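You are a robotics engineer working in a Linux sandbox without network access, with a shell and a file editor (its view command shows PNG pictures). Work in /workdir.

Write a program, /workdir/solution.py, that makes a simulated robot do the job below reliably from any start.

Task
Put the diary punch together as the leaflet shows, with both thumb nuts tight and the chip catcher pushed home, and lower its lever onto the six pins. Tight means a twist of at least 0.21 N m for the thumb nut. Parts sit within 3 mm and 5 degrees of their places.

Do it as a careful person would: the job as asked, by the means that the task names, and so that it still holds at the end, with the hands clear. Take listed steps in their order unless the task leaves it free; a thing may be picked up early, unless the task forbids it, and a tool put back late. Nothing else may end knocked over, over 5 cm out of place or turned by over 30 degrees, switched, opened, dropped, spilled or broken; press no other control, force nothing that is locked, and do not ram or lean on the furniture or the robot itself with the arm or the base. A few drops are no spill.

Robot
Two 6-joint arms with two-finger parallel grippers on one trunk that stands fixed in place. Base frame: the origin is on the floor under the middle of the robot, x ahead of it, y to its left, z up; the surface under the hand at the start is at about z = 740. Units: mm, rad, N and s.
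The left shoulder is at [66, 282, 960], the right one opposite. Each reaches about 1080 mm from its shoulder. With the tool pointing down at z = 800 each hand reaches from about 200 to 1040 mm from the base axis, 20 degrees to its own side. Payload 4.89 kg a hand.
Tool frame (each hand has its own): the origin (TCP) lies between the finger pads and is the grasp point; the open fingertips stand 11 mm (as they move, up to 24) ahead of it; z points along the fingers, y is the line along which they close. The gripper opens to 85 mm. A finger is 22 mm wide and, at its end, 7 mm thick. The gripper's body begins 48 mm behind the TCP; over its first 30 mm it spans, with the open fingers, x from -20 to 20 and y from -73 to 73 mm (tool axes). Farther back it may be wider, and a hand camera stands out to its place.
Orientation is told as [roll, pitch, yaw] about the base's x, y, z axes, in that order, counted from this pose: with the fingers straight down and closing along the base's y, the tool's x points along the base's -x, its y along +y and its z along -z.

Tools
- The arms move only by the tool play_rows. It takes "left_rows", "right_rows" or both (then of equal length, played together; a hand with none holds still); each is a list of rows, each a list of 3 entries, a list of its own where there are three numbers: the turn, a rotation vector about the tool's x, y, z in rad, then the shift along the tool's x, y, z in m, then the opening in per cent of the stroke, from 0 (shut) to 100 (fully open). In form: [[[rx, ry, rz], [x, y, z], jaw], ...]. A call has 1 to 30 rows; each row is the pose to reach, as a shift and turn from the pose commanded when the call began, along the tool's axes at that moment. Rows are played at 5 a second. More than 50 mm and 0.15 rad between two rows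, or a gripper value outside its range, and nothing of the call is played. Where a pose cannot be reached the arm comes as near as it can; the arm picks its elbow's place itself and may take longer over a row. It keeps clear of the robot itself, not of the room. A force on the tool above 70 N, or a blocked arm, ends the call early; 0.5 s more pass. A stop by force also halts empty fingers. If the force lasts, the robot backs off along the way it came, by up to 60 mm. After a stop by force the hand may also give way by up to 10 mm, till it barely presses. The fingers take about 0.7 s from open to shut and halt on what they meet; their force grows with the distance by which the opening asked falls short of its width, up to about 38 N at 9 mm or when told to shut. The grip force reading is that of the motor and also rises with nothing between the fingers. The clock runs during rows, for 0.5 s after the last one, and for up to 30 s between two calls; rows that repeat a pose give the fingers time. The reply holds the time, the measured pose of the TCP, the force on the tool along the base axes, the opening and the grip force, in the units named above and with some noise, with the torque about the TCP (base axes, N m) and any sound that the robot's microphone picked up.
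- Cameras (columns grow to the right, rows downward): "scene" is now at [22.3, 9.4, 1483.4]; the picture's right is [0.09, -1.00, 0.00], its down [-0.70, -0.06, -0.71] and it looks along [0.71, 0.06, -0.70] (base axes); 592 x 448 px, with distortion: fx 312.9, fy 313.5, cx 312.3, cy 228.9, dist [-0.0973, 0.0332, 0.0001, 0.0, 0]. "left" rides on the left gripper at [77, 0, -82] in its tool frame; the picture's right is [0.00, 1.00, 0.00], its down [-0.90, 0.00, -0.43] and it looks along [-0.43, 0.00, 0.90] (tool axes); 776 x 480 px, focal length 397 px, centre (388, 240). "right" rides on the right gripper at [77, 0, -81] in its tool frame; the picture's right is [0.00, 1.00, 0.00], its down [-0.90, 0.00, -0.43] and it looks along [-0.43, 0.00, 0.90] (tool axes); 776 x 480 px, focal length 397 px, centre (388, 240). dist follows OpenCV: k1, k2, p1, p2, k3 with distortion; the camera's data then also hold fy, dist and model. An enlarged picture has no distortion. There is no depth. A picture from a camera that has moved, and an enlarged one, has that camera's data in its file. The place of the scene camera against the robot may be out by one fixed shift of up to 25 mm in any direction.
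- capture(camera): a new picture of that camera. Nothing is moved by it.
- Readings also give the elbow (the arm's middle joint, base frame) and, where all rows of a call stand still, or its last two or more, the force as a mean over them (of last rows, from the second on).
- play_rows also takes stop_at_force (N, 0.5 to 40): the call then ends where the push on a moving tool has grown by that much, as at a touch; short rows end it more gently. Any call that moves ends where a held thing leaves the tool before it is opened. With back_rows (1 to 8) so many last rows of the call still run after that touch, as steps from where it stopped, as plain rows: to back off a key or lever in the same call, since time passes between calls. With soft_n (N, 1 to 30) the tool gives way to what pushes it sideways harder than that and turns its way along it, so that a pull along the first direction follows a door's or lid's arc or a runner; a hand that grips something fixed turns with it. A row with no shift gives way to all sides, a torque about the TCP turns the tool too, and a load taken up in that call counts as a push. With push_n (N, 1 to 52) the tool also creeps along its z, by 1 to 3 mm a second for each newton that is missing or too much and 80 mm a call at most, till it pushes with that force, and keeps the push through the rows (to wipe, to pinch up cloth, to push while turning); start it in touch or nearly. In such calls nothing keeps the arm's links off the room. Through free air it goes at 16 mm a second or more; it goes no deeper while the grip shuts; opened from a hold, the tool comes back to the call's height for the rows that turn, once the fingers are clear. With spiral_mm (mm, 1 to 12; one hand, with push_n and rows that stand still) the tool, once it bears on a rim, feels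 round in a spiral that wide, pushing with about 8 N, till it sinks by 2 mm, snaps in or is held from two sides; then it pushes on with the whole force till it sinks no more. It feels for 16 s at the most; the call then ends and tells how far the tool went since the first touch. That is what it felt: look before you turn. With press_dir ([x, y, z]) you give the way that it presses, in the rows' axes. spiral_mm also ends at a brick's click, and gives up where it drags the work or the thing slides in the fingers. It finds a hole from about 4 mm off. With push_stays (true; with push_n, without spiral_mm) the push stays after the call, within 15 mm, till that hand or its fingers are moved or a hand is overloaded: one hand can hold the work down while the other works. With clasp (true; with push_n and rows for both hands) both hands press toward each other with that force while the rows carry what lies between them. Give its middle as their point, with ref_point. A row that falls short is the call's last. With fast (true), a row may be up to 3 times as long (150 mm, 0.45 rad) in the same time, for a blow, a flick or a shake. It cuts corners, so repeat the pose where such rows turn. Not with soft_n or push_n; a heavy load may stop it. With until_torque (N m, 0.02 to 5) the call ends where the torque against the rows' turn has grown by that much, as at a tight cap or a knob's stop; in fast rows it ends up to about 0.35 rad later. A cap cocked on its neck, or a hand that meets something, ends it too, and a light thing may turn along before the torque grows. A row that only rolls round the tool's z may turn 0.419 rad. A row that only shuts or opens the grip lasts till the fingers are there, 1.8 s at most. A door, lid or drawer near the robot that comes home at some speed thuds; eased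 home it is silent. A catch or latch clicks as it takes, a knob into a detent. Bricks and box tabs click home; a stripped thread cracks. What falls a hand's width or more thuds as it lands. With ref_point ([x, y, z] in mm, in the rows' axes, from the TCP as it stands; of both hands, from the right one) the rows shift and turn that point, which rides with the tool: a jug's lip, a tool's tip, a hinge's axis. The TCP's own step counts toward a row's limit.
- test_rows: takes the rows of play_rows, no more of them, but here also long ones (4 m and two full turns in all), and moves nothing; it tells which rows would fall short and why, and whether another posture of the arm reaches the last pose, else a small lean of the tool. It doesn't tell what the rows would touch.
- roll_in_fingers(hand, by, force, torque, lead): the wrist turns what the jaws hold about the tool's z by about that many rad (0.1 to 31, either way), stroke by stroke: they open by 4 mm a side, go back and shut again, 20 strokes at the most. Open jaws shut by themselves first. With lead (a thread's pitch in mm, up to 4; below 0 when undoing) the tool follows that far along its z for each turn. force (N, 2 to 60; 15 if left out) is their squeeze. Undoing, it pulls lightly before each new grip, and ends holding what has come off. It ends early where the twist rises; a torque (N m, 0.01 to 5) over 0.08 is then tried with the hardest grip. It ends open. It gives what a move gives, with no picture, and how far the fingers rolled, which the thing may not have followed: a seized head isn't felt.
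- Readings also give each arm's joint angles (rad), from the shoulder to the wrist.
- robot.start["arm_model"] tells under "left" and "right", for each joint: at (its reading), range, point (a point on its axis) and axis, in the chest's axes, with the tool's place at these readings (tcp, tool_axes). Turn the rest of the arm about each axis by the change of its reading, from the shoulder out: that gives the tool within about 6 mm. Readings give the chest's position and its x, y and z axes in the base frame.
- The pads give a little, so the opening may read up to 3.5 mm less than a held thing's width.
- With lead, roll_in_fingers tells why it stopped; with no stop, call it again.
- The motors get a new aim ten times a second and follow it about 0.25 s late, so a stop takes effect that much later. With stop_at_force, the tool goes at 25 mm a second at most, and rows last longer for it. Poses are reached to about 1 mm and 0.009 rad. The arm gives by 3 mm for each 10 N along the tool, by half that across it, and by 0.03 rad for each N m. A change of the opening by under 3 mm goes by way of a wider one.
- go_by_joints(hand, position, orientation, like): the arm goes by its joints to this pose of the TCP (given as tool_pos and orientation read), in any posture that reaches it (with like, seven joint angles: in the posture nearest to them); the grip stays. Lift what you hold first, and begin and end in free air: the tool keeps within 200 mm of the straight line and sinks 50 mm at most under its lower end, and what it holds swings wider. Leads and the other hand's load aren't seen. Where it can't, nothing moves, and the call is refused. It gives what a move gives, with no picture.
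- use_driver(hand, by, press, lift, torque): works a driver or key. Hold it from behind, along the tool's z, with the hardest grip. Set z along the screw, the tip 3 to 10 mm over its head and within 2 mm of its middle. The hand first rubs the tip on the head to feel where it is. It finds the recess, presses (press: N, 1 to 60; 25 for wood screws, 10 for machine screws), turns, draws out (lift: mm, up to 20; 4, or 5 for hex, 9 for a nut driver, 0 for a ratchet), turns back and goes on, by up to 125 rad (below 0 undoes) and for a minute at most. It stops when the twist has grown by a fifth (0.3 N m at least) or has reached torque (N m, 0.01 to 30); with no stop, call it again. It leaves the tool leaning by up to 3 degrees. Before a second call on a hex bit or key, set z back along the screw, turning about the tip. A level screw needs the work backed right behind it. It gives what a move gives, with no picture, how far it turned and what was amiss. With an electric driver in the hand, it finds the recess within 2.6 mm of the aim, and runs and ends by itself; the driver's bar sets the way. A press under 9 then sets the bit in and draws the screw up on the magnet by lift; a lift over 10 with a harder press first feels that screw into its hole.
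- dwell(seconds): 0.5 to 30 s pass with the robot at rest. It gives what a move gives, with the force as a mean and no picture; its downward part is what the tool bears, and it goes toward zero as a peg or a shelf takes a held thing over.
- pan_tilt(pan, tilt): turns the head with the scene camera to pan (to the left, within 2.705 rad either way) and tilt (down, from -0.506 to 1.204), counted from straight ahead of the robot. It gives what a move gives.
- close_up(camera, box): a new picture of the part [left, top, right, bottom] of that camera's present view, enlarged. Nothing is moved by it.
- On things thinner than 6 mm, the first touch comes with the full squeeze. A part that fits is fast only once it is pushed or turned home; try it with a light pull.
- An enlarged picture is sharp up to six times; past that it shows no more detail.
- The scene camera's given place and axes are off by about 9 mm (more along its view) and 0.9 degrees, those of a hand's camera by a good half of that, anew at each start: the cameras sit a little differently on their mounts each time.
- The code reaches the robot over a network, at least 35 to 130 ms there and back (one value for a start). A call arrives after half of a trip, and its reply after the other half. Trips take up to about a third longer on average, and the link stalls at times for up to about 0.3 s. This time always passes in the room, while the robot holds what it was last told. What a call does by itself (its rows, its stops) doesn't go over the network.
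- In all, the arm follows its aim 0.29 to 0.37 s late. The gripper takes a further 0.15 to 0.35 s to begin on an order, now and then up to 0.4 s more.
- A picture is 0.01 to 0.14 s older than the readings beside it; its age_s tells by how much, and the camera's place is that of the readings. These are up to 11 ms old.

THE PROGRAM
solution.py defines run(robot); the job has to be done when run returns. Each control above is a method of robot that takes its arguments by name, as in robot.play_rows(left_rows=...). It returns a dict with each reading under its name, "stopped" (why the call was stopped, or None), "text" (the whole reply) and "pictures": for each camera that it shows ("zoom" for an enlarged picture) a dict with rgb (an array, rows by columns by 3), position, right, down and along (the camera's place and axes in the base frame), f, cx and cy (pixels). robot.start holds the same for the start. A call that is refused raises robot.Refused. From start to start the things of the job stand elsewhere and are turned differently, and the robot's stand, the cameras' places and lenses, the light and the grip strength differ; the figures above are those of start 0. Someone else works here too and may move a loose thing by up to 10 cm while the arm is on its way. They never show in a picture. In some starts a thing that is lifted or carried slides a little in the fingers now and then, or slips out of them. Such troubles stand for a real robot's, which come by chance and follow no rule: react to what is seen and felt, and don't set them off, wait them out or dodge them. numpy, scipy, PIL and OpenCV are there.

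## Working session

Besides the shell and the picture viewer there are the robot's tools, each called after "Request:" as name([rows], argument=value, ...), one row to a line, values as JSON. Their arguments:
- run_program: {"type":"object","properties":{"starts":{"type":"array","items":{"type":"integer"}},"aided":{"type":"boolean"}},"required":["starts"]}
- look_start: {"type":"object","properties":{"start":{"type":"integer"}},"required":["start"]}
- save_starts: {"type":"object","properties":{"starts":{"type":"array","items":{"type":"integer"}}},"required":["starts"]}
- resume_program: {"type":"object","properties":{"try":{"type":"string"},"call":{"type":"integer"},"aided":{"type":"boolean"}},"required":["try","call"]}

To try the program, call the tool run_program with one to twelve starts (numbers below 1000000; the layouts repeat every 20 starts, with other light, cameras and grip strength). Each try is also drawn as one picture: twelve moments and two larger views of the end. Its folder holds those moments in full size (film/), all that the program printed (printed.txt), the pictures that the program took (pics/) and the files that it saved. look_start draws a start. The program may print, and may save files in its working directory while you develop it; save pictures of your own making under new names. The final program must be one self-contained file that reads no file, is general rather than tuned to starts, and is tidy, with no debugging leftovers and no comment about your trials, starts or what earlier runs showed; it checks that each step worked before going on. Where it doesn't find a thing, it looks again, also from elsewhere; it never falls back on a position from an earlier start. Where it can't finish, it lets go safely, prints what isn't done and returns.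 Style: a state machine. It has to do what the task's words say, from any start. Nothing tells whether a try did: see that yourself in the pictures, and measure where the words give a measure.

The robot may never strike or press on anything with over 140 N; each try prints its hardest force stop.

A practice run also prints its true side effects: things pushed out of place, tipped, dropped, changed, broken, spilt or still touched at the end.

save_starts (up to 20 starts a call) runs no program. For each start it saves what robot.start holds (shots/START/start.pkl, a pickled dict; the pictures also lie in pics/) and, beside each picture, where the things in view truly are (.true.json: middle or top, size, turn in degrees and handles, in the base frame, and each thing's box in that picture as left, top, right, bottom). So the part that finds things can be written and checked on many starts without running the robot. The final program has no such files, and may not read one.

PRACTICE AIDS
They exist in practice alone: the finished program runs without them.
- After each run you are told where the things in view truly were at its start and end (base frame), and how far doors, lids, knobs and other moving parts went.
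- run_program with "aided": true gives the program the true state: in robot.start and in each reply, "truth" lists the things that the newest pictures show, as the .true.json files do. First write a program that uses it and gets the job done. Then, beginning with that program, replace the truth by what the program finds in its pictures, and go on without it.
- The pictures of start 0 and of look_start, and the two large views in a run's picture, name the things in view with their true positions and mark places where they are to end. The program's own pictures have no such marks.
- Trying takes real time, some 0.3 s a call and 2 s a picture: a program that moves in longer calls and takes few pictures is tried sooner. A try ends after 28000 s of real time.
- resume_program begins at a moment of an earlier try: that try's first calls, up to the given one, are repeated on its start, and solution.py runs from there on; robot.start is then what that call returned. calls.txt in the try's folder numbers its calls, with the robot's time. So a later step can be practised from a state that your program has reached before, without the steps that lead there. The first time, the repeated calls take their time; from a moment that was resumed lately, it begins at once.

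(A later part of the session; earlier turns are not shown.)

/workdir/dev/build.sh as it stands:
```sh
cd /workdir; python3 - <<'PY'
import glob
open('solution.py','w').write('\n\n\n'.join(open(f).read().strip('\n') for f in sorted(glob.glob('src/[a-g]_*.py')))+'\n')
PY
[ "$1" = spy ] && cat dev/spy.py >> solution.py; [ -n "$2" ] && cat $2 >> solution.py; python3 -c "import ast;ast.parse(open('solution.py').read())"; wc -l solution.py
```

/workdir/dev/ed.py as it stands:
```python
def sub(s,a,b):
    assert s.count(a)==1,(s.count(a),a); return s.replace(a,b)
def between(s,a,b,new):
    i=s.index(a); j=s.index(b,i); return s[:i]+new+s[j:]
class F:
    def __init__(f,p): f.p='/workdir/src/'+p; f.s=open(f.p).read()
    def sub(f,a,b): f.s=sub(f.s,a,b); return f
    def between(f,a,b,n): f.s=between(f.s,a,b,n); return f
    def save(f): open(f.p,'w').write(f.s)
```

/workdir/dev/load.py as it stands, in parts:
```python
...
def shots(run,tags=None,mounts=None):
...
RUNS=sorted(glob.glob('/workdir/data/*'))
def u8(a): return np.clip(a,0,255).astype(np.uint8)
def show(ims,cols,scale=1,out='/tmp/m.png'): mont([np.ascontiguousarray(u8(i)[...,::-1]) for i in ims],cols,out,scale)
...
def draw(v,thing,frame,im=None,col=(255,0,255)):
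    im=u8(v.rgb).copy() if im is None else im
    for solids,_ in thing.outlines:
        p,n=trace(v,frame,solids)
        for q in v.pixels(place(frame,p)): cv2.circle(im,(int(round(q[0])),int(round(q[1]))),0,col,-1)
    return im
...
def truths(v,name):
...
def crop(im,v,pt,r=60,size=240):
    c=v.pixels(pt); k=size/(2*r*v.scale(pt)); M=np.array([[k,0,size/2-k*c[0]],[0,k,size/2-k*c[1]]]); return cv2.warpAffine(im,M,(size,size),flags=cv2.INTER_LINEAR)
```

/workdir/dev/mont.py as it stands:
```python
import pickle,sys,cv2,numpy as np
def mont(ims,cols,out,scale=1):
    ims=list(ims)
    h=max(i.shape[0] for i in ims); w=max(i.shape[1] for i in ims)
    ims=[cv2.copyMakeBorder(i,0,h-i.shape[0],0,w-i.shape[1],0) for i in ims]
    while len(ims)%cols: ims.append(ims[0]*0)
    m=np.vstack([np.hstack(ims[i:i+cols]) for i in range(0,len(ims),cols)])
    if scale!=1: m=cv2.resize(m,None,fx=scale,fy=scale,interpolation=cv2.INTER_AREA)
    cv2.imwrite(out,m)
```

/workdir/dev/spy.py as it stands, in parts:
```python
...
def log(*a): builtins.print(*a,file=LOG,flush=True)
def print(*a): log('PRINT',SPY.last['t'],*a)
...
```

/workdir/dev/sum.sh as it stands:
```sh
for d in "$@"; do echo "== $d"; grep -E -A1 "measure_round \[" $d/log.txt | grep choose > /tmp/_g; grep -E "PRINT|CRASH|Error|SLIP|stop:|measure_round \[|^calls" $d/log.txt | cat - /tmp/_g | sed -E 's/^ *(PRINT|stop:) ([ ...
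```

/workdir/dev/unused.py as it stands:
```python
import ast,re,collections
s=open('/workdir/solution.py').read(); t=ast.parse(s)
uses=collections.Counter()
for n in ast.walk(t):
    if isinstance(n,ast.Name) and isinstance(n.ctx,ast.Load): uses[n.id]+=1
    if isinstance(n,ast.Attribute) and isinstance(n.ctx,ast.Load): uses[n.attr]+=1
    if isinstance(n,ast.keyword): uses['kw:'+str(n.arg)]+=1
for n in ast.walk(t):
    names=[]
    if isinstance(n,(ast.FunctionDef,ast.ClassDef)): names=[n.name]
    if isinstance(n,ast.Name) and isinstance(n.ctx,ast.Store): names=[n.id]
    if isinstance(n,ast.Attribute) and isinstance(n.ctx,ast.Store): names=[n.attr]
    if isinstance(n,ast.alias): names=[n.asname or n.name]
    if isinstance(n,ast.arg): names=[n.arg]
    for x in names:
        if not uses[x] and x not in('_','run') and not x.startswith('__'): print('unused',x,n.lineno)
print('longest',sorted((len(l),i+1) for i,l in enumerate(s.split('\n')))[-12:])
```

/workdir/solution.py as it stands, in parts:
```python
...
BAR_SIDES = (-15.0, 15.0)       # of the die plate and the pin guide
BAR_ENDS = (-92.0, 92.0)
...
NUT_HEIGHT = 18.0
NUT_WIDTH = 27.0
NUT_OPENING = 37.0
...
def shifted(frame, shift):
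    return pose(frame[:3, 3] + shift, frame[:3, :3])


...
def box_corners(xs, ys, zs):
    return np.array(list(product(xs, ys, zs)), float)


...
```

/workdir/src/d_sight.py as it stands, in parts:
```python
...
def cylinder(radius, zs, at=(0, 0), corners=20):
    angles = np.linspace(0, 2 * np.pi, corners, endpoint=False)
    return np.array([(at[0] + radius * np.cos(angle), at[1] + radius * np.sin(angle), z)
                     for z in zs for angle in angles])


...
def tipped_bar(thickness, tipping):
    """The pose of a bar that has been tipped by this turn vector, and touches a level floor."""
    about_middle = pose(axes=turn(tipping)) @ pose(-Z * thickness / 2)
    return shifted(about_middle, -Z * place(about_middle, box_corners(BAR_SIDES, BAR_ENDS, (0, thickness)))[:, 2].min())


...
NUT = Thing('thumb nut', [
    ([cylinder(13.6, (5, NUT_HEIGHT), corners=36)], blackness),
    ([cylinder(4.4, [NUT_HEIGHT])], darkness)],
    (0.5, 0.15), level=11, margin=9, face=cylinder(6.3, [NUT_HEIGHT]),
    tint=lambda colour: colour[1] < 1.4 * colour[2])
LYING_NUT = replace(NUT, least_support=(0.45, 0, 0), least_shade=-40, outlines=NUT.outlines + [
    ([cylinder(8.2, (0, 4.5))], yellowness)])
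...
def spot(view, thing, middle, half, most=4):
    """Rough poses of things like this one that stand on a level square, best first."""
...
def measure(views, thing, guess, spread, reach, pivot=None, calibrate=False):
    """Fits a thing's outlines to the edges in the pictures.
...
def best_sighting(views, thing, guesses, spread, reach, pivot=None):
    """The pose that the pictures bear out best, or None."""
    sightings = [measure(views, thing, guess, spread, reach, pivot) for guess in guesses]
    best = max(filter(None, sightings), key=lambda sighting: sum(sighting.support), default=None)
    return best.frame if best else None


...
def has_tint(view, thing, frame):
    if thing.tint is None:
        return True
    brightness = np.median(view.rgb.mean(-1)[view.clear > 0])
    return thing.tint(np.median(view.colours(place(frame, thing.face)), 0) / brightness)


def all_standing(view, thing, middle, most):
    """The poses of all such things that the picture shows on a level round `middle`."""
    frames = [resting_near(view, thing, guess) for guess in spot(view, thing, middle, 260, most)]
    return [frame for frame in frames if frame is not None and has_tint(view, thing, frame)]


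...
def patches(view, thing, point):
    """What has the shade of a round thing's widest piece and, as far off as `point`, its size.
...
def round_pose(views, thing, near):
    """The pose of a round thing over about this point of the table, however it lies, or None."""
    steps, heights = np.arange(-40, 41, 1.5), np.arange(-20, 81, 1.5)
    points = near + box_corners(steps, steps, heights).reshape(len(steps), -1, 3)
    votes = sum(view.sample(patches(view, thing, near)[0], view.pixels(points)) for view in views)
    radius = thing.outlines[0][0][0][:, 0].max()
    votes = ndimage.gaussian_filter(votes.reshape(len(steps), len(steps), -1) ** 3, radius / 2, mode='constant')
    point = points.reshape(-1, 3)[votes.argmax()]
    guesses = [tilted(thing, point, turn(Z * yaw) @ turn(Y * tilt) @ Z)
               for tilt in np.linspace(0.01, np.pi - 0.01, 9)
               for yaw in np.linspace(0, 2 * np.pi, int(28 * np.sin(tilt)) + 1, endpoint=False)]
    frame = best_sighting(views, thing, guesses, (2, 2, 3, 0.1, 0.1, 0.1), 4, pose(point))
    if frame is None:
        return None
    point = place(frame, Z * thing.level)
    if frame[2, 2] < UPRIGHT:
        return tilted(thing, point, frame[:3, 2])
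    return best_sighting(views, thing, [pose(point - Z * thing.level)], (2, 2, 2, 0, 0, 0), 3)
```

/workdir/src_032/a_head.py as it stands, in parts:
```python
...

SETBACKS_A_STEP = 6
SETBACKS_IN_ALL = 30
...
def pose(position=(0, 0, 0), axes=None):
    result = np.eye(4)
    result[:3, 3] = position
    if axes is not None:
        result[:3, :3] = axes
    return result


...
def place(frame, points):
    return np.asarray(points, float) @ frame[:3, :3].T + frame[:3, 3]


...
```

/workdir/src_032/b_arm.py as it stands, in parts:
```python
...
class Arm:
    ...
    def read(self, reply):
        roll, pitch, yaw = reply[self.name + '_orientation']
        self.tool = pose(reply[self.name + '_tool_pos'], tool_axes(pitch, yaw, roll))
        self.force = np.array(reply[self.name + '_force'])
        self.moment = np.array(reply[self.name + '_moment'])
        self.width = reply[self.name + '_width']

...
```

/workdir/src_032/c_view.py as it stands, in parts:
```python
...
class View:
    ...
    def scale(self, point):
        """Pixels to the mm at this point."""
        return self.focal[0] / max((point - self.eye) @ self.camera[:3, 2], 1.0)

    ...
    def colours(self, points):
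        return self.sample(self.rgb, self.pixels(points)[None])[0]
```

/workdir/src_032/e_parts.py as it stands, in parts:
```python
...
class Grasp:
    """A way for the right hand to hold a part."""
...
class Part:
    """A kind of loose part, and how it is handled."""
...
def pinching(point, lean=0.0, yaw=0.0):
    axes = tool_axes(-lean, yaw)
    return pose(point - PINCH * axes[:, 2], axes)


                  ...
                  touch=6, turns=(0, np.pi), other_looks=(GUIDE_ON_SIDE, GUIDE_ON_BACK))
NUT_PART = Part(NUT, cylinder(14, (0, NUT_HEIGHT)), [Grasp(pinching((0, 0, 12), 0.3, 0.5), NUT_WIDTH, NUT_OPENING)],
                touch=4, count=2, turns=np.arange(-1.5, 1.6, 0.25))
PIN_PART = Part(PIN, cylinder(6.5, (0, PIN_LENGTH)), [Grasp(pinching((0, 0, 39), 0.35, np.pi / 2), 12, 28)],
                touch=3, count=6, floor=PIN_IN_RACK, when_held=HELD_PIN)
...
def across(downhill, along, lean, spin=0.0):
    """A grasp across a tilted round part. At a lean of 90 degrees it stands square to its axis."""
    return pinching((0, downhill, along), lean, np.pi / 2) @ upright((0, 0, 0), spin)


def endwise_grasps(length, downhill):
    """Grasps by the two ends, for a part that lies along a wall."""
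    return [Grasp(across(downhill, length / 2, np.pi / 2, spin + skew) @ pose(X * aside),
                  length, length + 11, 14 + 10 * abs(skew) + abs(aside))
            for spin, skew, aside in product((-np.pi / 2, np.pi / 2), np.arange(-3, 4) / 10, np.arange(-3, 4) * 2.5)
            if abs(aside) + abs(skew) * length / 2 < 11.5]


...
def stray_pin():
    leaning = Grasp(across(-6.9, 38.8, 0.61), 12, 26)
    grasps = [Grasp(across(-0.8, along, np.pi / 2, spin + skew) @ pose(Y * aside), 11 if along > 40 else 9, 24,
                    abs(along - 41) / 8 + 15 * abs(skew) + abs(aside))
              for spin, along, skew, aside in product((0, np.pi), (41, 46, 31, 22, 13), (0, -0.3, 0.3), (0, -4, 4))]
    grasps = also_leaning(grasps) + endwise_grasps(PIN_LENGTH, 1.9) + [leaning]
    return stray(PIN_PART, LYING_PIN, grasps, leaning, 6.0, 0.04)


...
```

```bash
cd /workdir; for d in runs/034_*; do n=$(basename $d); mkdir -p data/$n; cp -r $d/* data/$n/ 2>/dev/null; done; grep -A22 DROPPED data/034_start13/log.txt | cut -c1-170; sh dev/sum.sh data/034_start1[469] | grep -v -E "sank|on purpose|grasp" | cut -c1-90
```

```text
   DROPPED
PRINT 179.4 Setback in "set the thumb nuts on the studs": dropped on purpose.
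 pic 25 call 91 t 187.2 STRAY_NUT overview right
 pic 26 call 93 t 191.6 STRAY_NUT measure_round right
 pic 27 call 95 t 195.2 STRAY_NUT measure_round right
 pic 28 call 97 t 199.0 STRAY_NUT measure_round right
    NOT thumb nut 145 [ 729.8 -219.8  752.1] d [-6.5 -8.6 11.7] 99.6 sup [0.16, 0.33, 0.11] err [ 2.8 -3.8 12.1] tilt 0
   199.0 measure_round [ 732.9 -211.8  758.9] None [([746.0, -204.0, 753.0], 90), ([727.0, -216.0, 749.0], 0)]
 pic 29 call 99 t 217.2 STRAY_NUT measure_round right
 pic 30 call 101 t 221.1 STRAY_NUT measure_round right
 pic 31 call 103 t 225.7 STRAY_NUT measure_round right
    NOT thumb nut 145 [1034.3 -172.9  785. ] d [0.9 1.1 2.6] 2.5 sup [0.16, 0.43, 0.05] err [288.3  31.1  50. ] tilt 90
   225.7 measure_round [1049.5 -185.   758.9] None [([746.0, -204.0, 753.0], 90), ([727.0, -216.0, 749.0], 0)]
 pic 32 call 106 t 246.1 STRAY_NUT measure_round right
 pic 33 call 108 t 250.0 STRAY_NUT measure_round right
 pic 34 call 110 t 254.6 STRAY_NUT measure_round right
    NOT thumb nut 145 [1055.5 -287.4  822.4] d [ 7.1 -3.  22. ] 175.9 sup [0.29, 0.61, 0.01] err [309.5 -83.4  87.4] tilt 90
   254.6 measure_round [1022.5 -310.4  758.9] None [([746.0, -204.0, 753.0], 90), ([727.0, -216.0, 749.0], 0)]
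 pic 35 call 113 t 272.9 STRAY_NUT measure_round left
 pic 36 call 115 t 276.8 STRAY_NUT measure_round left
 pic 37 call 117 t 280.6 STRAY_NUT measure_round left
    NOT thumb nut 145 [765.7  40.8 740.5] d [ 0.8 -8.8 12.1] 120.8 sup [0.21, 0.35, 0.1] err [ 19.7 244.8   5.5] tilt 90
   280.6 measure_round [761.4  49.1 758.9] None [([746.0, -204.0, 753.0], 90), ([727.0, -216.0, 749.0], 0)]
== data/034_start14
calls 598 cpu 129.32579094300002
74.8 PRINT the part slipped out of the fingers.
74.8 SLIP [623.7, 143.4, 805.1] 0.3 16
417.5 meas (([ 769.1, -108.8, 749.9]), [-0.03, 0.05, -1.0]) 
447.2 PRINT the part slipped out of the fingers.
447.2 SLIP [692.9, -185.0, 812.8] 0.0 29
467.9 meas (([ 692.6, -109.5, 749.8]), [-0.05, 0.0, -1.0]) 
524.1 meas (([ 696.3, -190. , 749.8]), [-0.03, -0.07, -1.0]) 
591.2 meas (([ 698. , -190.2, 753.7]), [-0.61, 0.79, -0.0]) 
651.6 SLIP [815.8, 130.1, 835.1] 25.6 9
938.3 meas (([ 859.8, -170.3, 769.6]), [0.0, 0.0, 1.0]) 
990.4 meas (([ 813.7, -217.3, 764.7]), [0.41, -0.91, 0.08]) 
1050.4 meas (([ 707.8, -204.4, 746. ]), [-0.62, 0.78, 0.03]) 
1103.4 meas (([ 863. , -142.5, 765.3]), [0.36, -0.93, 0.02]) 
1137.9 PRINT the part slipped out of the fingers.
1137.9 SLIP [696.1, -189.5, 805.8] 0.0 30
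1158.6 meas (([ 690.1, -146.7, 746.5]), [0.11, -0.99, 0.02]) 
1221.3 meas (([ 706.8, -203.4, 745.9]), [-0.63, 0.78, 0.04]) 
1317.9 PRINT The punch is together and its lever is down.
== data/034_start16
calls 608 cpu 204.005311528
352.5 SLIP [815.5, -28.0, 834.4] 26.0 9
409.9 meas None 
439.0 meas None 
465.8 meas None 
496.9 meas None 
527.8 meas None 
555.7 meas None 
580.9 meas None 
628.1 PRINT no loose thumb nut is to be seen.
628.1 meas None 
666.8 meas None 
695.2 meas (([784.7, -64.1, 753.7]), [-0.45, 0.89, 0.0]) 
751.3 meas (([ 696.3, -192.3, 753.4]), [-0.63, 0.78, -0.01]) 
1107.5 meas (([ 870.7, -158.6, 764.8]), [0.93, -0.36, -0.02]) 
1164.5 meas (([ 707.7, -204.8, 745.4]), [-0.63, 0.78, 0.03]) 
1218.6 meas (([935.8, -80.2, 746.6]), [0.62, -0.78, 0.01]) 
1248.0 PRINT the part slipped out of the fingers.
1248.0 SLIP [826.6, -76.0, 899.0] 0.0 30
1270.3 meas (([920.4, -78.2, 746. ]), [0.93, -0.36, 0.04]) 
1332.8 meas (([ 705.7, -204.3, 745.7]), [-0.37, 0.93, 0.02]) 
1427.5 PRINT The punch is together and its lever is down.
== data/034_start19
calls 600 cpu 170.979243908
75.4 PRINT the part slipped out of the fingers.
75.4 SLIP [638.2, 52.5, 801.0] 0.1 16
397.9 meas None 
427.3 meas (([752.4, -68.7, 747.9]), [-0.08, -0.04, -1.0]) 
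481.7 meas (([ 695.4, -191.7, 748.4]), [-0.06, -0.01, -1.0]) 
506.4 PRINT the thumb nut is not between the fingers.
529.0 meas None 
560.6 meas None 
589.8 meas None 
620.0 meas None 
673.2 PRINT no loose thumb nut is to be seen.
673.2 meas None 
707.4 meas (([ 645.3, -159.6, 751.4]), [-0.99, -0.03, -0.15]) 
757.5 meas (([ 695.1, -188. , 751.1]), [-0.63, 0.78, 0.0]) 
1145.2 meas (([ 852.1, -153.6, 781.7]), [0.0, 0.0, 1.0]) 
1214.9 meas (([ 840.7, -136.9, 762.7]), [-0.67, -0.74, 0.01]) 
1283.9 meas (([ 706.2, -204.7, 744.1]), [-0.62, 0.78, 0.03]) 
1377.5 PRINT The punch is together and its lever is down.
```

```bash
cd /workdir; cat > /tmp/a.py <<'EOF'
exec(open('/workdir/dev/load.py').read())
ims=[]
for run in sorted(glob.glob('data/03[24]_*')):
    v=[v for v in shots(run,['FIND_PUNCH overview']) if v.cam=='right'][0]
    mid=np.array([780,-180,740.])
    for part,name in ((NUT_PART,'thumb nut'),(PIN_PART,'punch pin')):
        th=part.thing
        gs=spot(v,th,mid+Z*part.floor,260,part.count+3); fs=all_standing(v,th,mid+Z*part.floor,part.count+3)
        T=truths(v,name)
        if len(T)<part.count: print(run,name,'only',len(T),'in view')
        for t in T:
            if not any(np.linalg.norm(f[:2,3]-t[:2,3])<5 for f in fs):
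                g=[g for g in gs if np.linalg.norm(g[:2,3]-t[:2,3])<8]
                s=measure([v],th,g[0] if g else t,(4,4,0.3,0,0,0.08),5,pose(t[:3,3]))
                b=np.median(v.rgb.mean(-1)[v.clear>0])
                print(run,name,t[:3,3],'spotted',bool(g),np.round(s.support,2),has_tint(v,th,s.frame),np.median(v.colours(place(s.frame,th.face)),0)/b)
                ims.append(crop(draw(v,th,s.frame),v,t[:3,3]+Z*th.level,50,250))
show(ims,5)
EOF
python3 /tmp/a.py; grep -B3 "measure_round \[" data/034_start16/log.txt | grep -E "NOT|see" | head -10 | cut -c1-140;  grep -B3 "measure_round \[" data/034_start19/log.txt | grep -E "NOT|see" | head -12 | cut -c1-140
```

```text
data/032_start56 punch pin [ 810. -130.  745.] spotted True [0.25 1.  ] True [1.83 1.37 0.45]
data/032_start66 thumb nut [ 613. -175.  740.] spotted True [0.26 0.44] True [0.76 0.68 0.64]
data/034_start14 punch pin [ 860. -170.  745.] spotted True [0.38 1.  ] True [1.68 1.31 0.47]
    NOT thumb nut 145 [764.8  38.5 746.1] d [-0.7 -8.  19.6] 133.5 sup [0.24, 0.25, 0.1] err [-50.2  66.5 -58.9] tilt 0
    NOT thumb nut 145 [793.  -62.5 735.6] d [8.6 5.9 7.7] 147.3 sup [0.09, 0.46, 0.17] err [8.  1.5 0.6] tilt 90
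    NOT thumb nut 145 [ 852.7 -250.7  742.5] d [ 0.1 -9.1 13. ] 119.2 sup [0.18, 0.34, 0.0] err [  67.7 -186.7    7.5] tilt 90
    NOT thumb nut 145 [835.4 -97.3 718.2] d [ 0.9 10.9  9.7] 111.1 sup [0.19, 0.21, 0.04] err [ 50.4 -33.3 -16.8] tilt 90
    NOT thumb nut 145 [764.7  52.  743.8] d [ 1.4 12.4  5.4] 105.1 sup [0.2, 0.26, 0.27] err [-50.3  80.  -61.2] tilt 0
    NOT thumb nut 145 [ 848.3 -253.7  752.5] d [ -1.9 -10.6  14.1] 127.4 sup [0.18, 0.48, 0.01] err [  63.3 -189.7   17.5] tilt 90
    NOT thumb nut 145 [ 545.5 -658.6  719.7] d [-9.5 -0.  11.3] 89.6 sup [0.0, 0.14, 0.0] err [-239.5 -594.6  -15.3] tilt 90
    NOT thumb nut 145 [764.5  62.5 740. ] d [-1.4 11.6 12.1] 116.6 sup [0.3, 0.25, 0.15] err [-50.5  90.5 -65. ] tilt 0
    NOT thumb nut 145 [755.9  47.7 737.6] d [-10.3   1.1  11.2] 70.9 sup [0.18, 0.35, 0.1] err [-29.1 111.7   2.6] tilt 90
    see thumb nut 145 [788.8 -72.1 753.7] d [ 5.3 -9.8  9.3] 135.8 sup [0.74, 0.65, 0.62] err [ 3.8 -8.1 18.7] tilt 90
    NOT thumb nut 145 [764.9  59.3 744.3] d [-0.4 10.8 15.7] 117.6 sup [0.29, 0.21, 0.18] err [-50.1  87.3 -60.7] tilt 0
    see thumb nut 145 [753.2 -68.3 756.8] d [ 2.3  0.2 26.8] 179.6 sup [0.74, 0.25, 0.69] err [ 1.2  0.7 16.8] tilt 180
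    see thumb nut 145 [ 695.9 -191.6  757.4] d [ 2.1  1.3 25.8] 179.9 sup [0.76, 0.3, 0.71] err [-0.1  0.4 17.4] tilt 180
    NOT thumb nut 145 [ 656.7 -159.2  740.9] d [ 8.3  1.6 12.4] 177.5 sup [0.4, 0.14, 0.27] err [12.7  0.8  5.9] tilt 90
    NOT thumb nut 145 [765.2  56.8 737.9] d [ 0.3 11.   9.3] 113.1 sup [0.24, 0.24, 0.18] err [-49.8  84.8 -67.1] tilt 0
    NOT thumb nut 145 [1049.4  -66.6  783.7] d [ 8.2 -0.7  2.7] 178.3 sup [0.21, 0.51, 0.02] err [234.4 -38.6 -21.3] tilt 0
    NOT thumb nut 145 [534.9   0.8 727.5] d [ 7.7  0.1 18.5] 179.8 sup [0.0, 0.08, 0.0] err [-109.1  160.8   -7.5] tilt 90
    NOT thumb nut 145 [765.3  36.6 737.5] d [ 1.8 -8.5 10.4] 123.6 sup [0.17, 0.42, 0.16] err [-49.7  64.6 -67.5] tilt 0
    see thumb nut 145 [ 654.2 -159.3  752.7] d [10.9  2.6 16.7] 178.8 sup [0.49, 0.76, 0.53] err [10.2  0.7 17.7] tilt 90
    see thumb nut 145 [ 700.7 -195.   751. ] d [10.  -6.6  7.5] 143.7 sup [0.83, 0.58, 0.56] err [ 5.7 -7.  16. ] tilt 90
    see pin 145 [ 852.2 -153.7  758.2] d [-0.   0.3 -0.4] 1.9 sup [0.84, 0.68] err [ 0.2 -0.7 -0.8] tilt 0
    see pin 1 [ 852.1 -153.6  758.2] d [ 0. -0. -0.] 0.0 sup [0.85, 0.67] err [ 0.1 -0.6 -0.8] tilt 0
```

View /tmp/m.png

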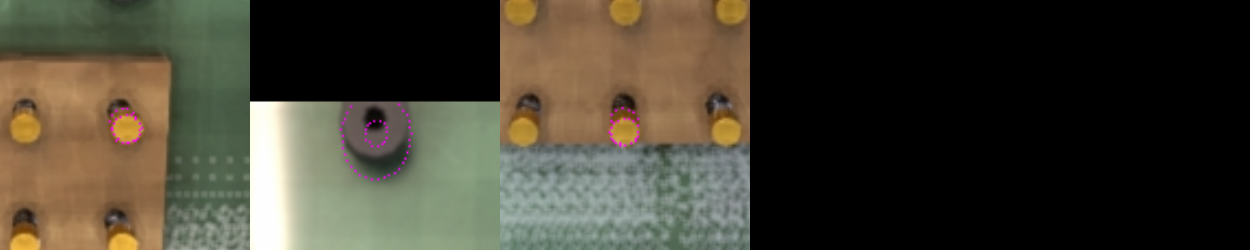

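```bash
cd /workdir; grep -n -B12 DROPPED data/034_start13/log.txt | head -24 | cut -c1-160; grep -A12 "FIND_PUNCH overview right" data/034_start13/log.txt | cut -c1-150 | grep nut; cat > /tmp/a.py <<'EOF'
exec(open('/workdir/dev/load.py').read())
import re
ims=[]
for run,pat,c in (('034_start16','793.  -62.5',(785,-64,753)),('034_start19','656.7 -159.2',(645,-160,751))):
    L=open('data/%s/log.txt'%run).read().split('\n'); k=[i for i,l in enumerate(L) if pat in l and 'NOT' in l][0]
    ids=[int(L[j].split()[1]) for j in range(k-3,k)]
    vs=[v for v in shots(run) if v.i in ids]
    for v in vs:
        w=patches(v,LYING_NUT,np.array(c,float))[0]
        ims+=[crop(u8(v.rgb),v,np.array(c,float),55,220),crop(u8(np.dstack([w*255]*3)),v,np.array(c,float),55,220)]
show(ims,6,out='/tmp/m2.png')
EOF
python3 /tmp/a.py
```

```text
53-   137.6 take pin guide w 29.8 42.9
54- pic 21 call 70 t 144.1 GUIDE follow_slide left
55-    see pin guide 1 [783.5  49.9 837.6] d [0.1 0.  0. ] 0.0 sup [0.93, 0.99] err [ 0.5 -0.1  0.6] tilt 0
56-   151.3 push_home True [-0.5  0.1  0.6] [-0.5 -1.1 -2.6]
57- pic 22 call 76 t 154.6 GUIDE examine left
58-    see pin guide 1 [814.9  49.7 785.8] d [-0.3  0.   0.9] 0.3 sup [0.88, 1.0] err [-0.1  0.7  0.8] tilt 0
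59-   154.6 choose_grasp right yaw 0.00 0.50 lean 0.30 w 27.0 cost 0.0 reach 221 134
60- pic 23 call 79 t 164.8 SET_NUT sight_again right
61-    see thumb nut 1 [ 771.  -160.4  740.6] d [-0.2 -0.4  0.1] 0.0 sup [0.59, 0.76] err [ 1.  -0.4  0.6] tilt 0
62- pic 24 call 82 t 168.8 SET_NUT sight_again right
63-    see thumb nut 1 [ 771.2 -160.4  740.8] d [0.1 0.1 0.2] 0.0 sup [0.66, 0.7] err [ 1.2 -0.4  0.8] tilt 0
64-   170.5 take thumb nut w 27.5 43.1
65:   DROPPED
    see thumb nut 1 [ 771.2 -160.   740.5] d [-0.7  0.7  0. ] 0.1 sup [0.61, 0.56] err [ 1.2 -0.   0.5] tilt 0
```

View /tmp/m2.png

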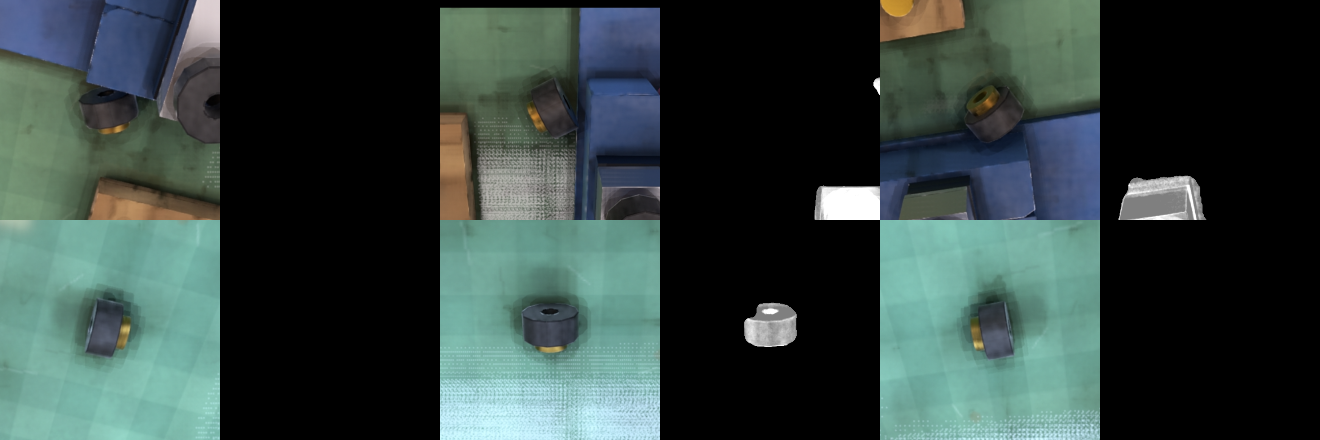

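```bash
cd /workdir; cat dev/t_round.py; ls data | sed 's/_.*//' | uniq -c | tr '\n' ' '
```

```text
exec(open('/workdir/dev/t_pin.py').read())
from multiprocessing import Pool
if len(sys.argv)>1: exec(open(sys.argv[1]).read())
def vote_point(views,thing,near):
    got=[]
    global best_sighting
    keep=best_sighting
    def spy(v,t,g,s,r,p=None): got.append(p[:3,3]); return None
    best_sighting=spy
    try: round_pose(views,thing,near)
    finally: best_sighting=keep
    return got[0] if got else None
def one(run):
    out=[]
    log=open(run+'/log.txt').read()
    import re
    nears=[np.array(m.split(),float) for m in re.findall(r'measure_round \[([^]]*)\]',log)]
    vs=shots(run,['STRAY_PIN measure_','STRAY_NUT measure_'])
    seq=[]; 
    tags=[l for l in log.split('\n') if l.startswith(' pic') and 'measure_round' in l or ' measure_round [' in l]
    byi={v.i:v for v in vs}; cur=[]
    for l in tags:
        if l.startswith(' pic'): cur.append(int(l.split()[1]))
        else:
            near=np.array(re.search(r'measure_round \[([^]]*)\]',l)[1].split(),float); near[2]=740
            if all(i in byi for i in cur[-3:]) and len(cur)>=3: seq.append(([byi[i] for i in cur[-3:]],near))
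            cur=[]
    seen=[]
    for tri,near in seq:
        nut='NUT' in tri[0].tag; thing=LYING_NUT if nut else LYING_PIN
        ts=[t for v in tri for t in v.truth if t['name']==('thumb nut' if nut else 'punch pin') and t['centre'][2]<805 and np.linalg.norm(np.array(t['centre'])[:2]-near[:2])<35]
        if not ts: continue
        t=min(ts,key=lambda t:np.linalg.norm(np.array(t['centre'])[:2]-near[:2])); c=np.array(t['centre'])
        if sum(np.linalg.norm(c-s)<3 for s in seen)>=2: continue
        seen.append(c)
        t0=time.time(); p=vote_point(tri,thing,near); F=round_pose(tri,thing,near)
        if F is None: out.append((os.path.basename(run),tri[0].i,thing.name,c,t['tilt'],None,None,p-c,time.time()-t0)); continue
        out.append((os.path.basename(run),tri[0].i,thing.name,c,t['tilt'],place(F,Z*(9 if nut else 23.5))-c,np.degrees(np.arccos(np.clip(F[2,2],-1,1))),p-place(F,Z*thing.level),time.time()-t0))
    return out
if __name__=='__main__':
    runs=[r for r in RUNS if os.path.basename(r)[:3]>='023' and os.path.exists(r+'/meta.pkl')]
    if os.environ.get('ONLY'): runs=[r for r in runs if os.environ['ONLY'] in r]
    R=sum(Pool(2).map(one,runs,1),[])
    for n in('thumb nut','pin'):
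        S=[r for r in R if r[2]==n]; G=[r for r in S if r[5] is not None and np.linalg.norm(r[5])<2.8 and min(abs(r[6]-r[4]),abs(180-r[6]-r[4]) if n=='pin' else 99)<9]
        if not S: continue
        print(n,len(G),'of',len(S),'err sd',np.std([r[5] for r in G],0),'vote err pct',np.percentile([np.linalg.norm(r[7]) for r in G],[50,90,100]),'t %.1f'%np.mean([r[8] for r in S]))
        for r in S:
            if not any(r is g for g in G): print('  ',*r[:8])
      4 015      10 018       2 020       2 021       6 022       3 023       5 024       4 025       5 026      12 027       4 028      12 029       8 030       8 031      12 032       8 033       8 034 
```

```bash
cd /workdir; cat dev/t_pin.py | head -5; cat > /tmp/v1.py <<'EOF'
STEPS=(-15,0,15)
def patches(view, thing, point):
    solids, shade = thing.outlines[0]
    width = 2 * solids[0][:, 0].max() * view.scale(point)
    disc = cv2.getStructuringElement(cv2.MORPH_ELLIPSE, (2 * round(width / 9) + 1,) * 2)
    excess = shade(view.rgb) - thing.least_shade
    suits = np.zeros_like(excess)
    for least in STEPS:
        mask = np.uint8(excess > least) * view.clear
        mask = ndimage.binary_fill_holes(cv2.morphologyEx(mask, cv2.MORPH_CLOSE, disc))
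        _, labels, stats, _ = cv2.connectedComponentsWithStats(cv2.morphologyEx(np.uint8(mask), cv2.MORPH_OPEN, disc))
        is_small = stats[:, [cv2.CC_STAT_WIDTH, cv2.CC_STAT_HEIGHT]].max(1) < 2.8 * width
        suits = np.maximum(suits, (is_small[labels] & (labels > 0)) * np.clip(0.5 + excess / 40, 0.3, 1))
    _, labels, _, middles = cv2.connectedComponentsWithStats(np.uint8(suits > 0))
    mass = np.bincount(labels.ravel(), suits.ravel()**2) / width ** 2
    likeliest = [label for label in np.argsort(-np.minimum(mass, 1)) if mass[label] > 0.15]
    return np.float32(np.isin(labels, likeliest) * suits), middles[likeliest]
EOF
(time OMP_NUM_THREADS=1 timeout 3000 python3 dev/t_round.py > /tmp/r0.txt; time OMP_NUM_THREADS=1 timeout 3000 python3 dev/t_round.py /tmp/v1.py > /tmp/r1.txt) 2>&1 | grep real; cut -c1-170 /tmp/r0.txt /tmp/r1.txt
```

```text
exec(open('/workdir/dev/load.py').read())
def pin_frame(h,a): return tilted(PIN,h,a)
def pin_pose(vs,n): return round_pose(vs,LYING_PIN,n)
def true_pin(t):
    c=np.array(t['centre']); y=np.radians(t['yaw']-90); k=np.radians(t['tilt'])
Still running in the background as job /tmp/bash_jobs.1000/88771b29f88c (pid 9394).
```

```bash
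cut -c1-170 /tmp/r0.txt /tmp/r1.txt; ps aux --sort=-%cpu | head -4 | cut -c1-150; cat /tmp/bash_jobs.1000/88771b29f88c/stderr | tail -5
```

```text
thumb nut 43 of 48 err sd [0.37 0.32 0.67] vote err pct [2.79 6.07 8.8 ] t 20.2
   034_start13 26 thumb nut [ 727. -216.  749.] 0 None None [9.4 4.7 2.5]
   034_start13 59 thumb nut [ 727. -216.  749.] 0 None None [9.3 4.7 2.5]
   034_start16 34 thumb nut [785. -64. 753.] 90 None None [31.  31.6 48. ]
   034_start16 67 thumb nut [785. -64. 753.] 90 None None [30.1 31.6 46.5]
   034_start19 47 thumb nut [ 644. -160.  753.] 90 None None [  4.4  -0.8 -13.5]
pin 92 of 92 err sd [0.34 0.38 0.85] vote err pct [1.17 2.23 3.33] t 14.4
USER       PID %CPU %MEM    VSZ   RSS TTY      STAT START   TIME COMMAND
```

```bash
cut -c1-170 /tmp/r1.txt
```

```text
thumb nut 42 of 48 err sd [0.38 0.31 0.67] vote err pct [2.76 7.39 8.61] t 18.5
   026_start6 37 thumb nut [736. -66. 753.] 90 None None [3.7 4.1 0. ]
   034_start13 26 thumb nut [ 727. -216.  749.] 0 None None [9.4 4.7 2.5]
   034_start13 59 thumb nut [ 727. -216.  749.] 0 None None [9.3 4.7 2.5]
   034_start16 34 thumb nut [785. -64. 753.] 90 None None [31.  31.6 46.5]
   034_start16 67 thumb nut [785. -64. 753.] 90 None None [31.6 31.6 45. ]
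   034_start19 47 thumb nut [ 644. -160.  753.] 90 [ 1.33  0.27 -1.63] 99.22325655016787 [ 0.55 -1.06 -5.55]
pin 92 of 92 err sd [0.33 0.38 0.86] vote err pct [1.14 2.23 3.33] t 13.0
```

```bash
cd /workdir; grep -n "thumb nut" data/034_start13/log.txt | head -5 | cut -c1-150; cat > /tmp/a.py <<'EOF'
exec(open('/workdir/dev/load.py').read())
run='data/034_start13'
ims=[]
for v in shots(run,['FIND_PUNCH overview'])[:1]:
    mid=np.array([780,-180,740.])
    print([(t['centre']) for t in v.truth if t['name']=='thumb nut'])
    for g in spot(v,NUT,mid,260,5):
        s=measure([v],NUT,g,(4,4,0.3,0,0,0.08),5,pose(g[:3,3])); print(g[:3,3],np.round(s.support,2),has_tint(v,NUT,s.frame))
    ims.append(crop(u8(v.rgb),v,np.array([745,-190,750.]),70,300))
ims+=[crop(u8(v.rgb),v,np.array([735,-210,750.]),50,300) for v in shots(run) if v.i in (26,27,28)]
show(ims,4)
EOF
python3 /tmp/a.py
```

```text
8:    see thumb nut 1 [ 771.2 -160.   740.5] d [-0.7  0.7  0. ] 0.1 sup [0.61, 0.56] err [ 1.2 -0.   0.5] tilt 0
61:    see thumb nut 1 [ 771.  -160.4  740.6] d [-0.2 -0.4  0.1] 0.0 sup [0.59, 0.76] err [ 1.  -0.4  0.6] tilt 0
63:    see thumb nut 1 [ 771.2 -160.4  740.8] d [0.1 0.1 0.2] 0.0 sup [0.66, 0.7] err [ 1.2 -0.4  0.8] tilt 0
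64:   170.5 take thumb nut w 27.5 43.1
66:PRINT 179.4 Setback in "set the thumb nuts on the studs": dropped on purpose.
[[770.0, -160.0, 749.0], [727.0, -216.0, 749.0]]
[ 728. -217.  740.] [0.88 0.25] True
[ 772. -160.  740.] [0.52 0.56] True
[ 941. -427.  740.] [0.12 0.  ] True
[1027. -339.  740.] [0.15 0.62] True
[ 968. -313.  740.] [0.05 0.12] True
```

View /tmp/m.png

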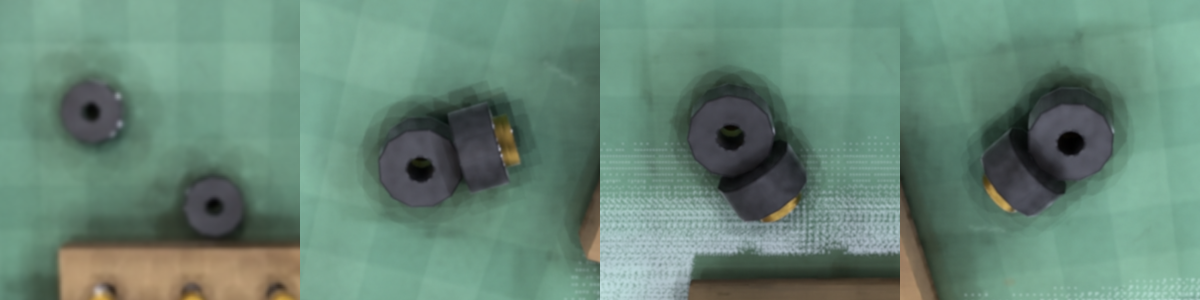

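```bash
cd /workdir; cat > /tmp/e.py <<'EOF'
exec(open('/workdir/dev/ed.py').read())
F('d_sight.py').sub('''endpoint=False)]
    frame = best_sighting(views, thing, guesses, (2, 2, 3, 0.1, 0.1, 0.1), 4, pose(point))
''','''endpoint=False)]
    guesses += spot(views[0], thing, near, 45, 2)
    frame = best_sighting(views, thing, guesses, (2, 2, 3, 0.1, 0.1, 0.1), 4, pose(point))
''').save()
EOF
python3 /tmp/e.py; cat > /tmp/a.py <<'EOF'
exec(open('/workdir/dev/load.py').read())
from multiprocessing import Pool
vs=[v for v in shots('data/034_start13') if v.i in (26,27,28)]
print(round_pose(vs,LYING_NUT,np.array([732.9,-211.8,740])))
def one(run):
    out=[]
    for v in shots(run,['FIND_PUNCH overview']):
        mid=np.array([780,-180 if v.cam=='right' else 280,740.])
        for part,name in ((NUT_PART,'thumb nut'),(PIN_PART,'punch pin')):
            th=part.thing; T=truths(v,name)
            for g in spot(v,th,mid+Z*part.floor,260,part.count+3):
                s=measure([v],th,g,(4,4,0.3,0,0,0.08),5,pose(g[:3,3]))
                if has_tint(v,th,s.frame): out.append((name,any(np.linalg.norm(s.frame[:2,3]-t[:2,3])<4 for t in T),*s.support))
    return out
R=sum(Pool(2).map(one,[r for r in RUNS if os.path.basename(r)[:3] in('027','029','032','034')]),[])
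for name in ('thumb nut','punch pin'):
    T=np.array([r[2:] for r in R if r[0]==name and r[1]]); Fa=np.array([r[2:] for r in R if r[0]==name and not r[1]])
    print(name,len(T),'true low0',T[np.argsort(T[:,0])[:6]].tolist(),'low1',T[np.argsort(T[:,1])[:6]].round(2).tolist())
    print('   false',len(Fa),Fa[np.argsort(-Fa[:,0])[:10]].round(2).tolist())
EOF
OMP_NUM_THREADS=1 python3 /tmp/a.py | sed -E 's/(0\.[0-9]{2})[0-9]+/\1/g'
```

```text
[[   1.      0.      0.    726.96]
 [   0.      1.      0.   -216.1 ]
 [   0.      0.      1.    741.04]
 [   0.      0.      0.      1.  ]]
thumb nut 87 true low0 [[0.51, 0.56], [0.58, 0.5], [0.68, 0.62], [0.68, 0.5], [0.78, 1.0], [0.78, 0.12]] low1 [[0.78, 0.12], [0.92, 0.12], [0.94, 0.19], [0.88, 0.25], [0.88, 0.31], [0.85, 0.44]]
   false 353 [[0.53, 0.62], [0.47, 0.25], [0.47, 0.25], [0.38, 0.19], [0.37, 0.25], [0.37, 0.19], [0.36, 0.69], [0.35, 0.25], [0.35, 0.19], [0.35, 0.25]]
punch pin 264 true low0 [[0.25, 1.0], [0.37, 1.0], [0.37, 1.0], [0.37, 1.0], [0.43, 1.0], [0.43, 1.0]] low1 [[1.0, 0.62], [0.88, 0.69], [0.69, 0.75], [0.62, 0.75], [0.75, 0.75], [0.81, 0.75]]
   false 42 [[0.56, 0.44], [0.56, 0.38], [0.56, 0.31], [0.56, 0.31], [0.5, 0.38], [0.5, 0.38], [0.5, 0.38], [0.44, 0.31], [0.44, 0.38], [0.44, 0.38]]
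```

```bash
cd /workdir; sed -i 's/^SETBACKS_A_STEP = 6/SETBACKS_A_STEP = 8/' src/a_head.py; sh dev/build.sh; python3 dev/unused.py; awk 'length>115{print FILENAME": "FNR": "length}' src/*.py; python3 -m pyflakes solution.py 2>&1 | head; awk '{print length}' solution.py | sort -n | tail -40 | tr '\n' ' '; grep -n -i -E "start [0-9]|trial|debug|truth|open\(|earlier" solution.py
```

```text
1739 solution.py
longest [(111, 968), (111, 1200), (112, 808), (112, 1341), (112, 1681), (113, 1055), (113, 1722), (114, 1380), (116, 877), (116, 945), (116, 970), (120, 493)]
src/d_sight.py: 94: 120
src/e_parts.py: 55: 116
src/e_parts.py: 123: 116
src/e_parts.py: 148: 116
python3.13: No module named pyflakes
102 102 103 103 103 104 104 105 105 105 105 106 106 107 107 107 108 108 108 108 108 108 108 109 109 110 110 111 111 111 112 112 112 113 113 114 116 116 116 120 
```

```bash
cd /workdir; cat > /tmp/e.py <<'EOF'
exec(open('/workdir/dev/ed.py').read())
F('d_sight.py').sub('''    return shifted(about_middle, -Z * place(about_middle, box_corners(BAR_SIDES, BAR_ENDS, (0, thickness)))[:, 2].min())
''','''    corners = place(about_middle, box_corners(BAR_SIDES, BAR_ENDS, (0, thickness)))
    return shifted(about_middle, -Z * corners[:, 2].min())
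''').save()
F('e_parts.py').sub('''NUT_PART = Part(NUT, cylinder(14, (0, NUT_HEIGHT)), [Grasp(pinching((0, 0, 12), 0.3, 0.5), NUT_WIDTH, NUT_OPENING)],
''','''NUT_PART = Part(NUT, cylinder(14, (0, NUT_HEIGHT)),
                [Grasp(pinching((0, 0, 12), 0.3, 0.5), NUT_WIDTH, NUT_OPENING)],
''').sub('''    return [Grasp(across(downhill, length / 2, np.pi / 2, spin + skew) @ pose(X * aside),
                  length, length + 11, 14 + 10 * abs(skew) + abs(aside))
            for spin, skew, aside in product((-np.pi / 2, np.pi / 2), np.arange(-3, 4) / 10, np.arange(-3, 4) * 2.5)
''','''    steps = np.arange(-3, 4)
    return [Grasp(across(downhill, length / 2, np.pi / 2, spin + skew) @ pose(X * aside),
                  length, length + 11, 14 + 10 * abs(skew) + abs(aside))
            for spin, skew, aside in product((-np.pi / 2, np.pi / 2), steps / 10, steps * 2.5)
''').sub('''    grasps = [Grasp(across(-0.8, along, np.pi / 2, spin + skew) @ pose(Y * aside), 11 if along > 40 else 9, 24,
                    abs(along - 41) / 8 + 15 * abs(skew) + abs(aside))
              for spin, along, skew, aside in product((0, np.pi), (41, 46, 31, 22, 13), (0, -0.3, 0.3), (0, -4, 4))]
''','''    choices = product((0, np.pi), (41, 46, 31, 22, 13), (0, -0.3, 0.3), (0, -4, 4))
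    grasps = [Grasp(across(-0.8, along, np.pi / 2, spin + skew) @ pose(Y * aside),
                    11 if along > 40 else 9, 24, abs(along - 41) / 8 + 15 * abs(skew) + abs(aside))
              for spin, along, skew, aside in choices]
''').save()
EOF
python3 /tmp/e.py; sh dev/build.sh; python3 -c "import solution"; tail -5 solution.py; cp solution.py dev/final_035.py
```

```text
1743 solution.py
        bench.let_go(50)


def run(robot):
    Job(robot).run()
```

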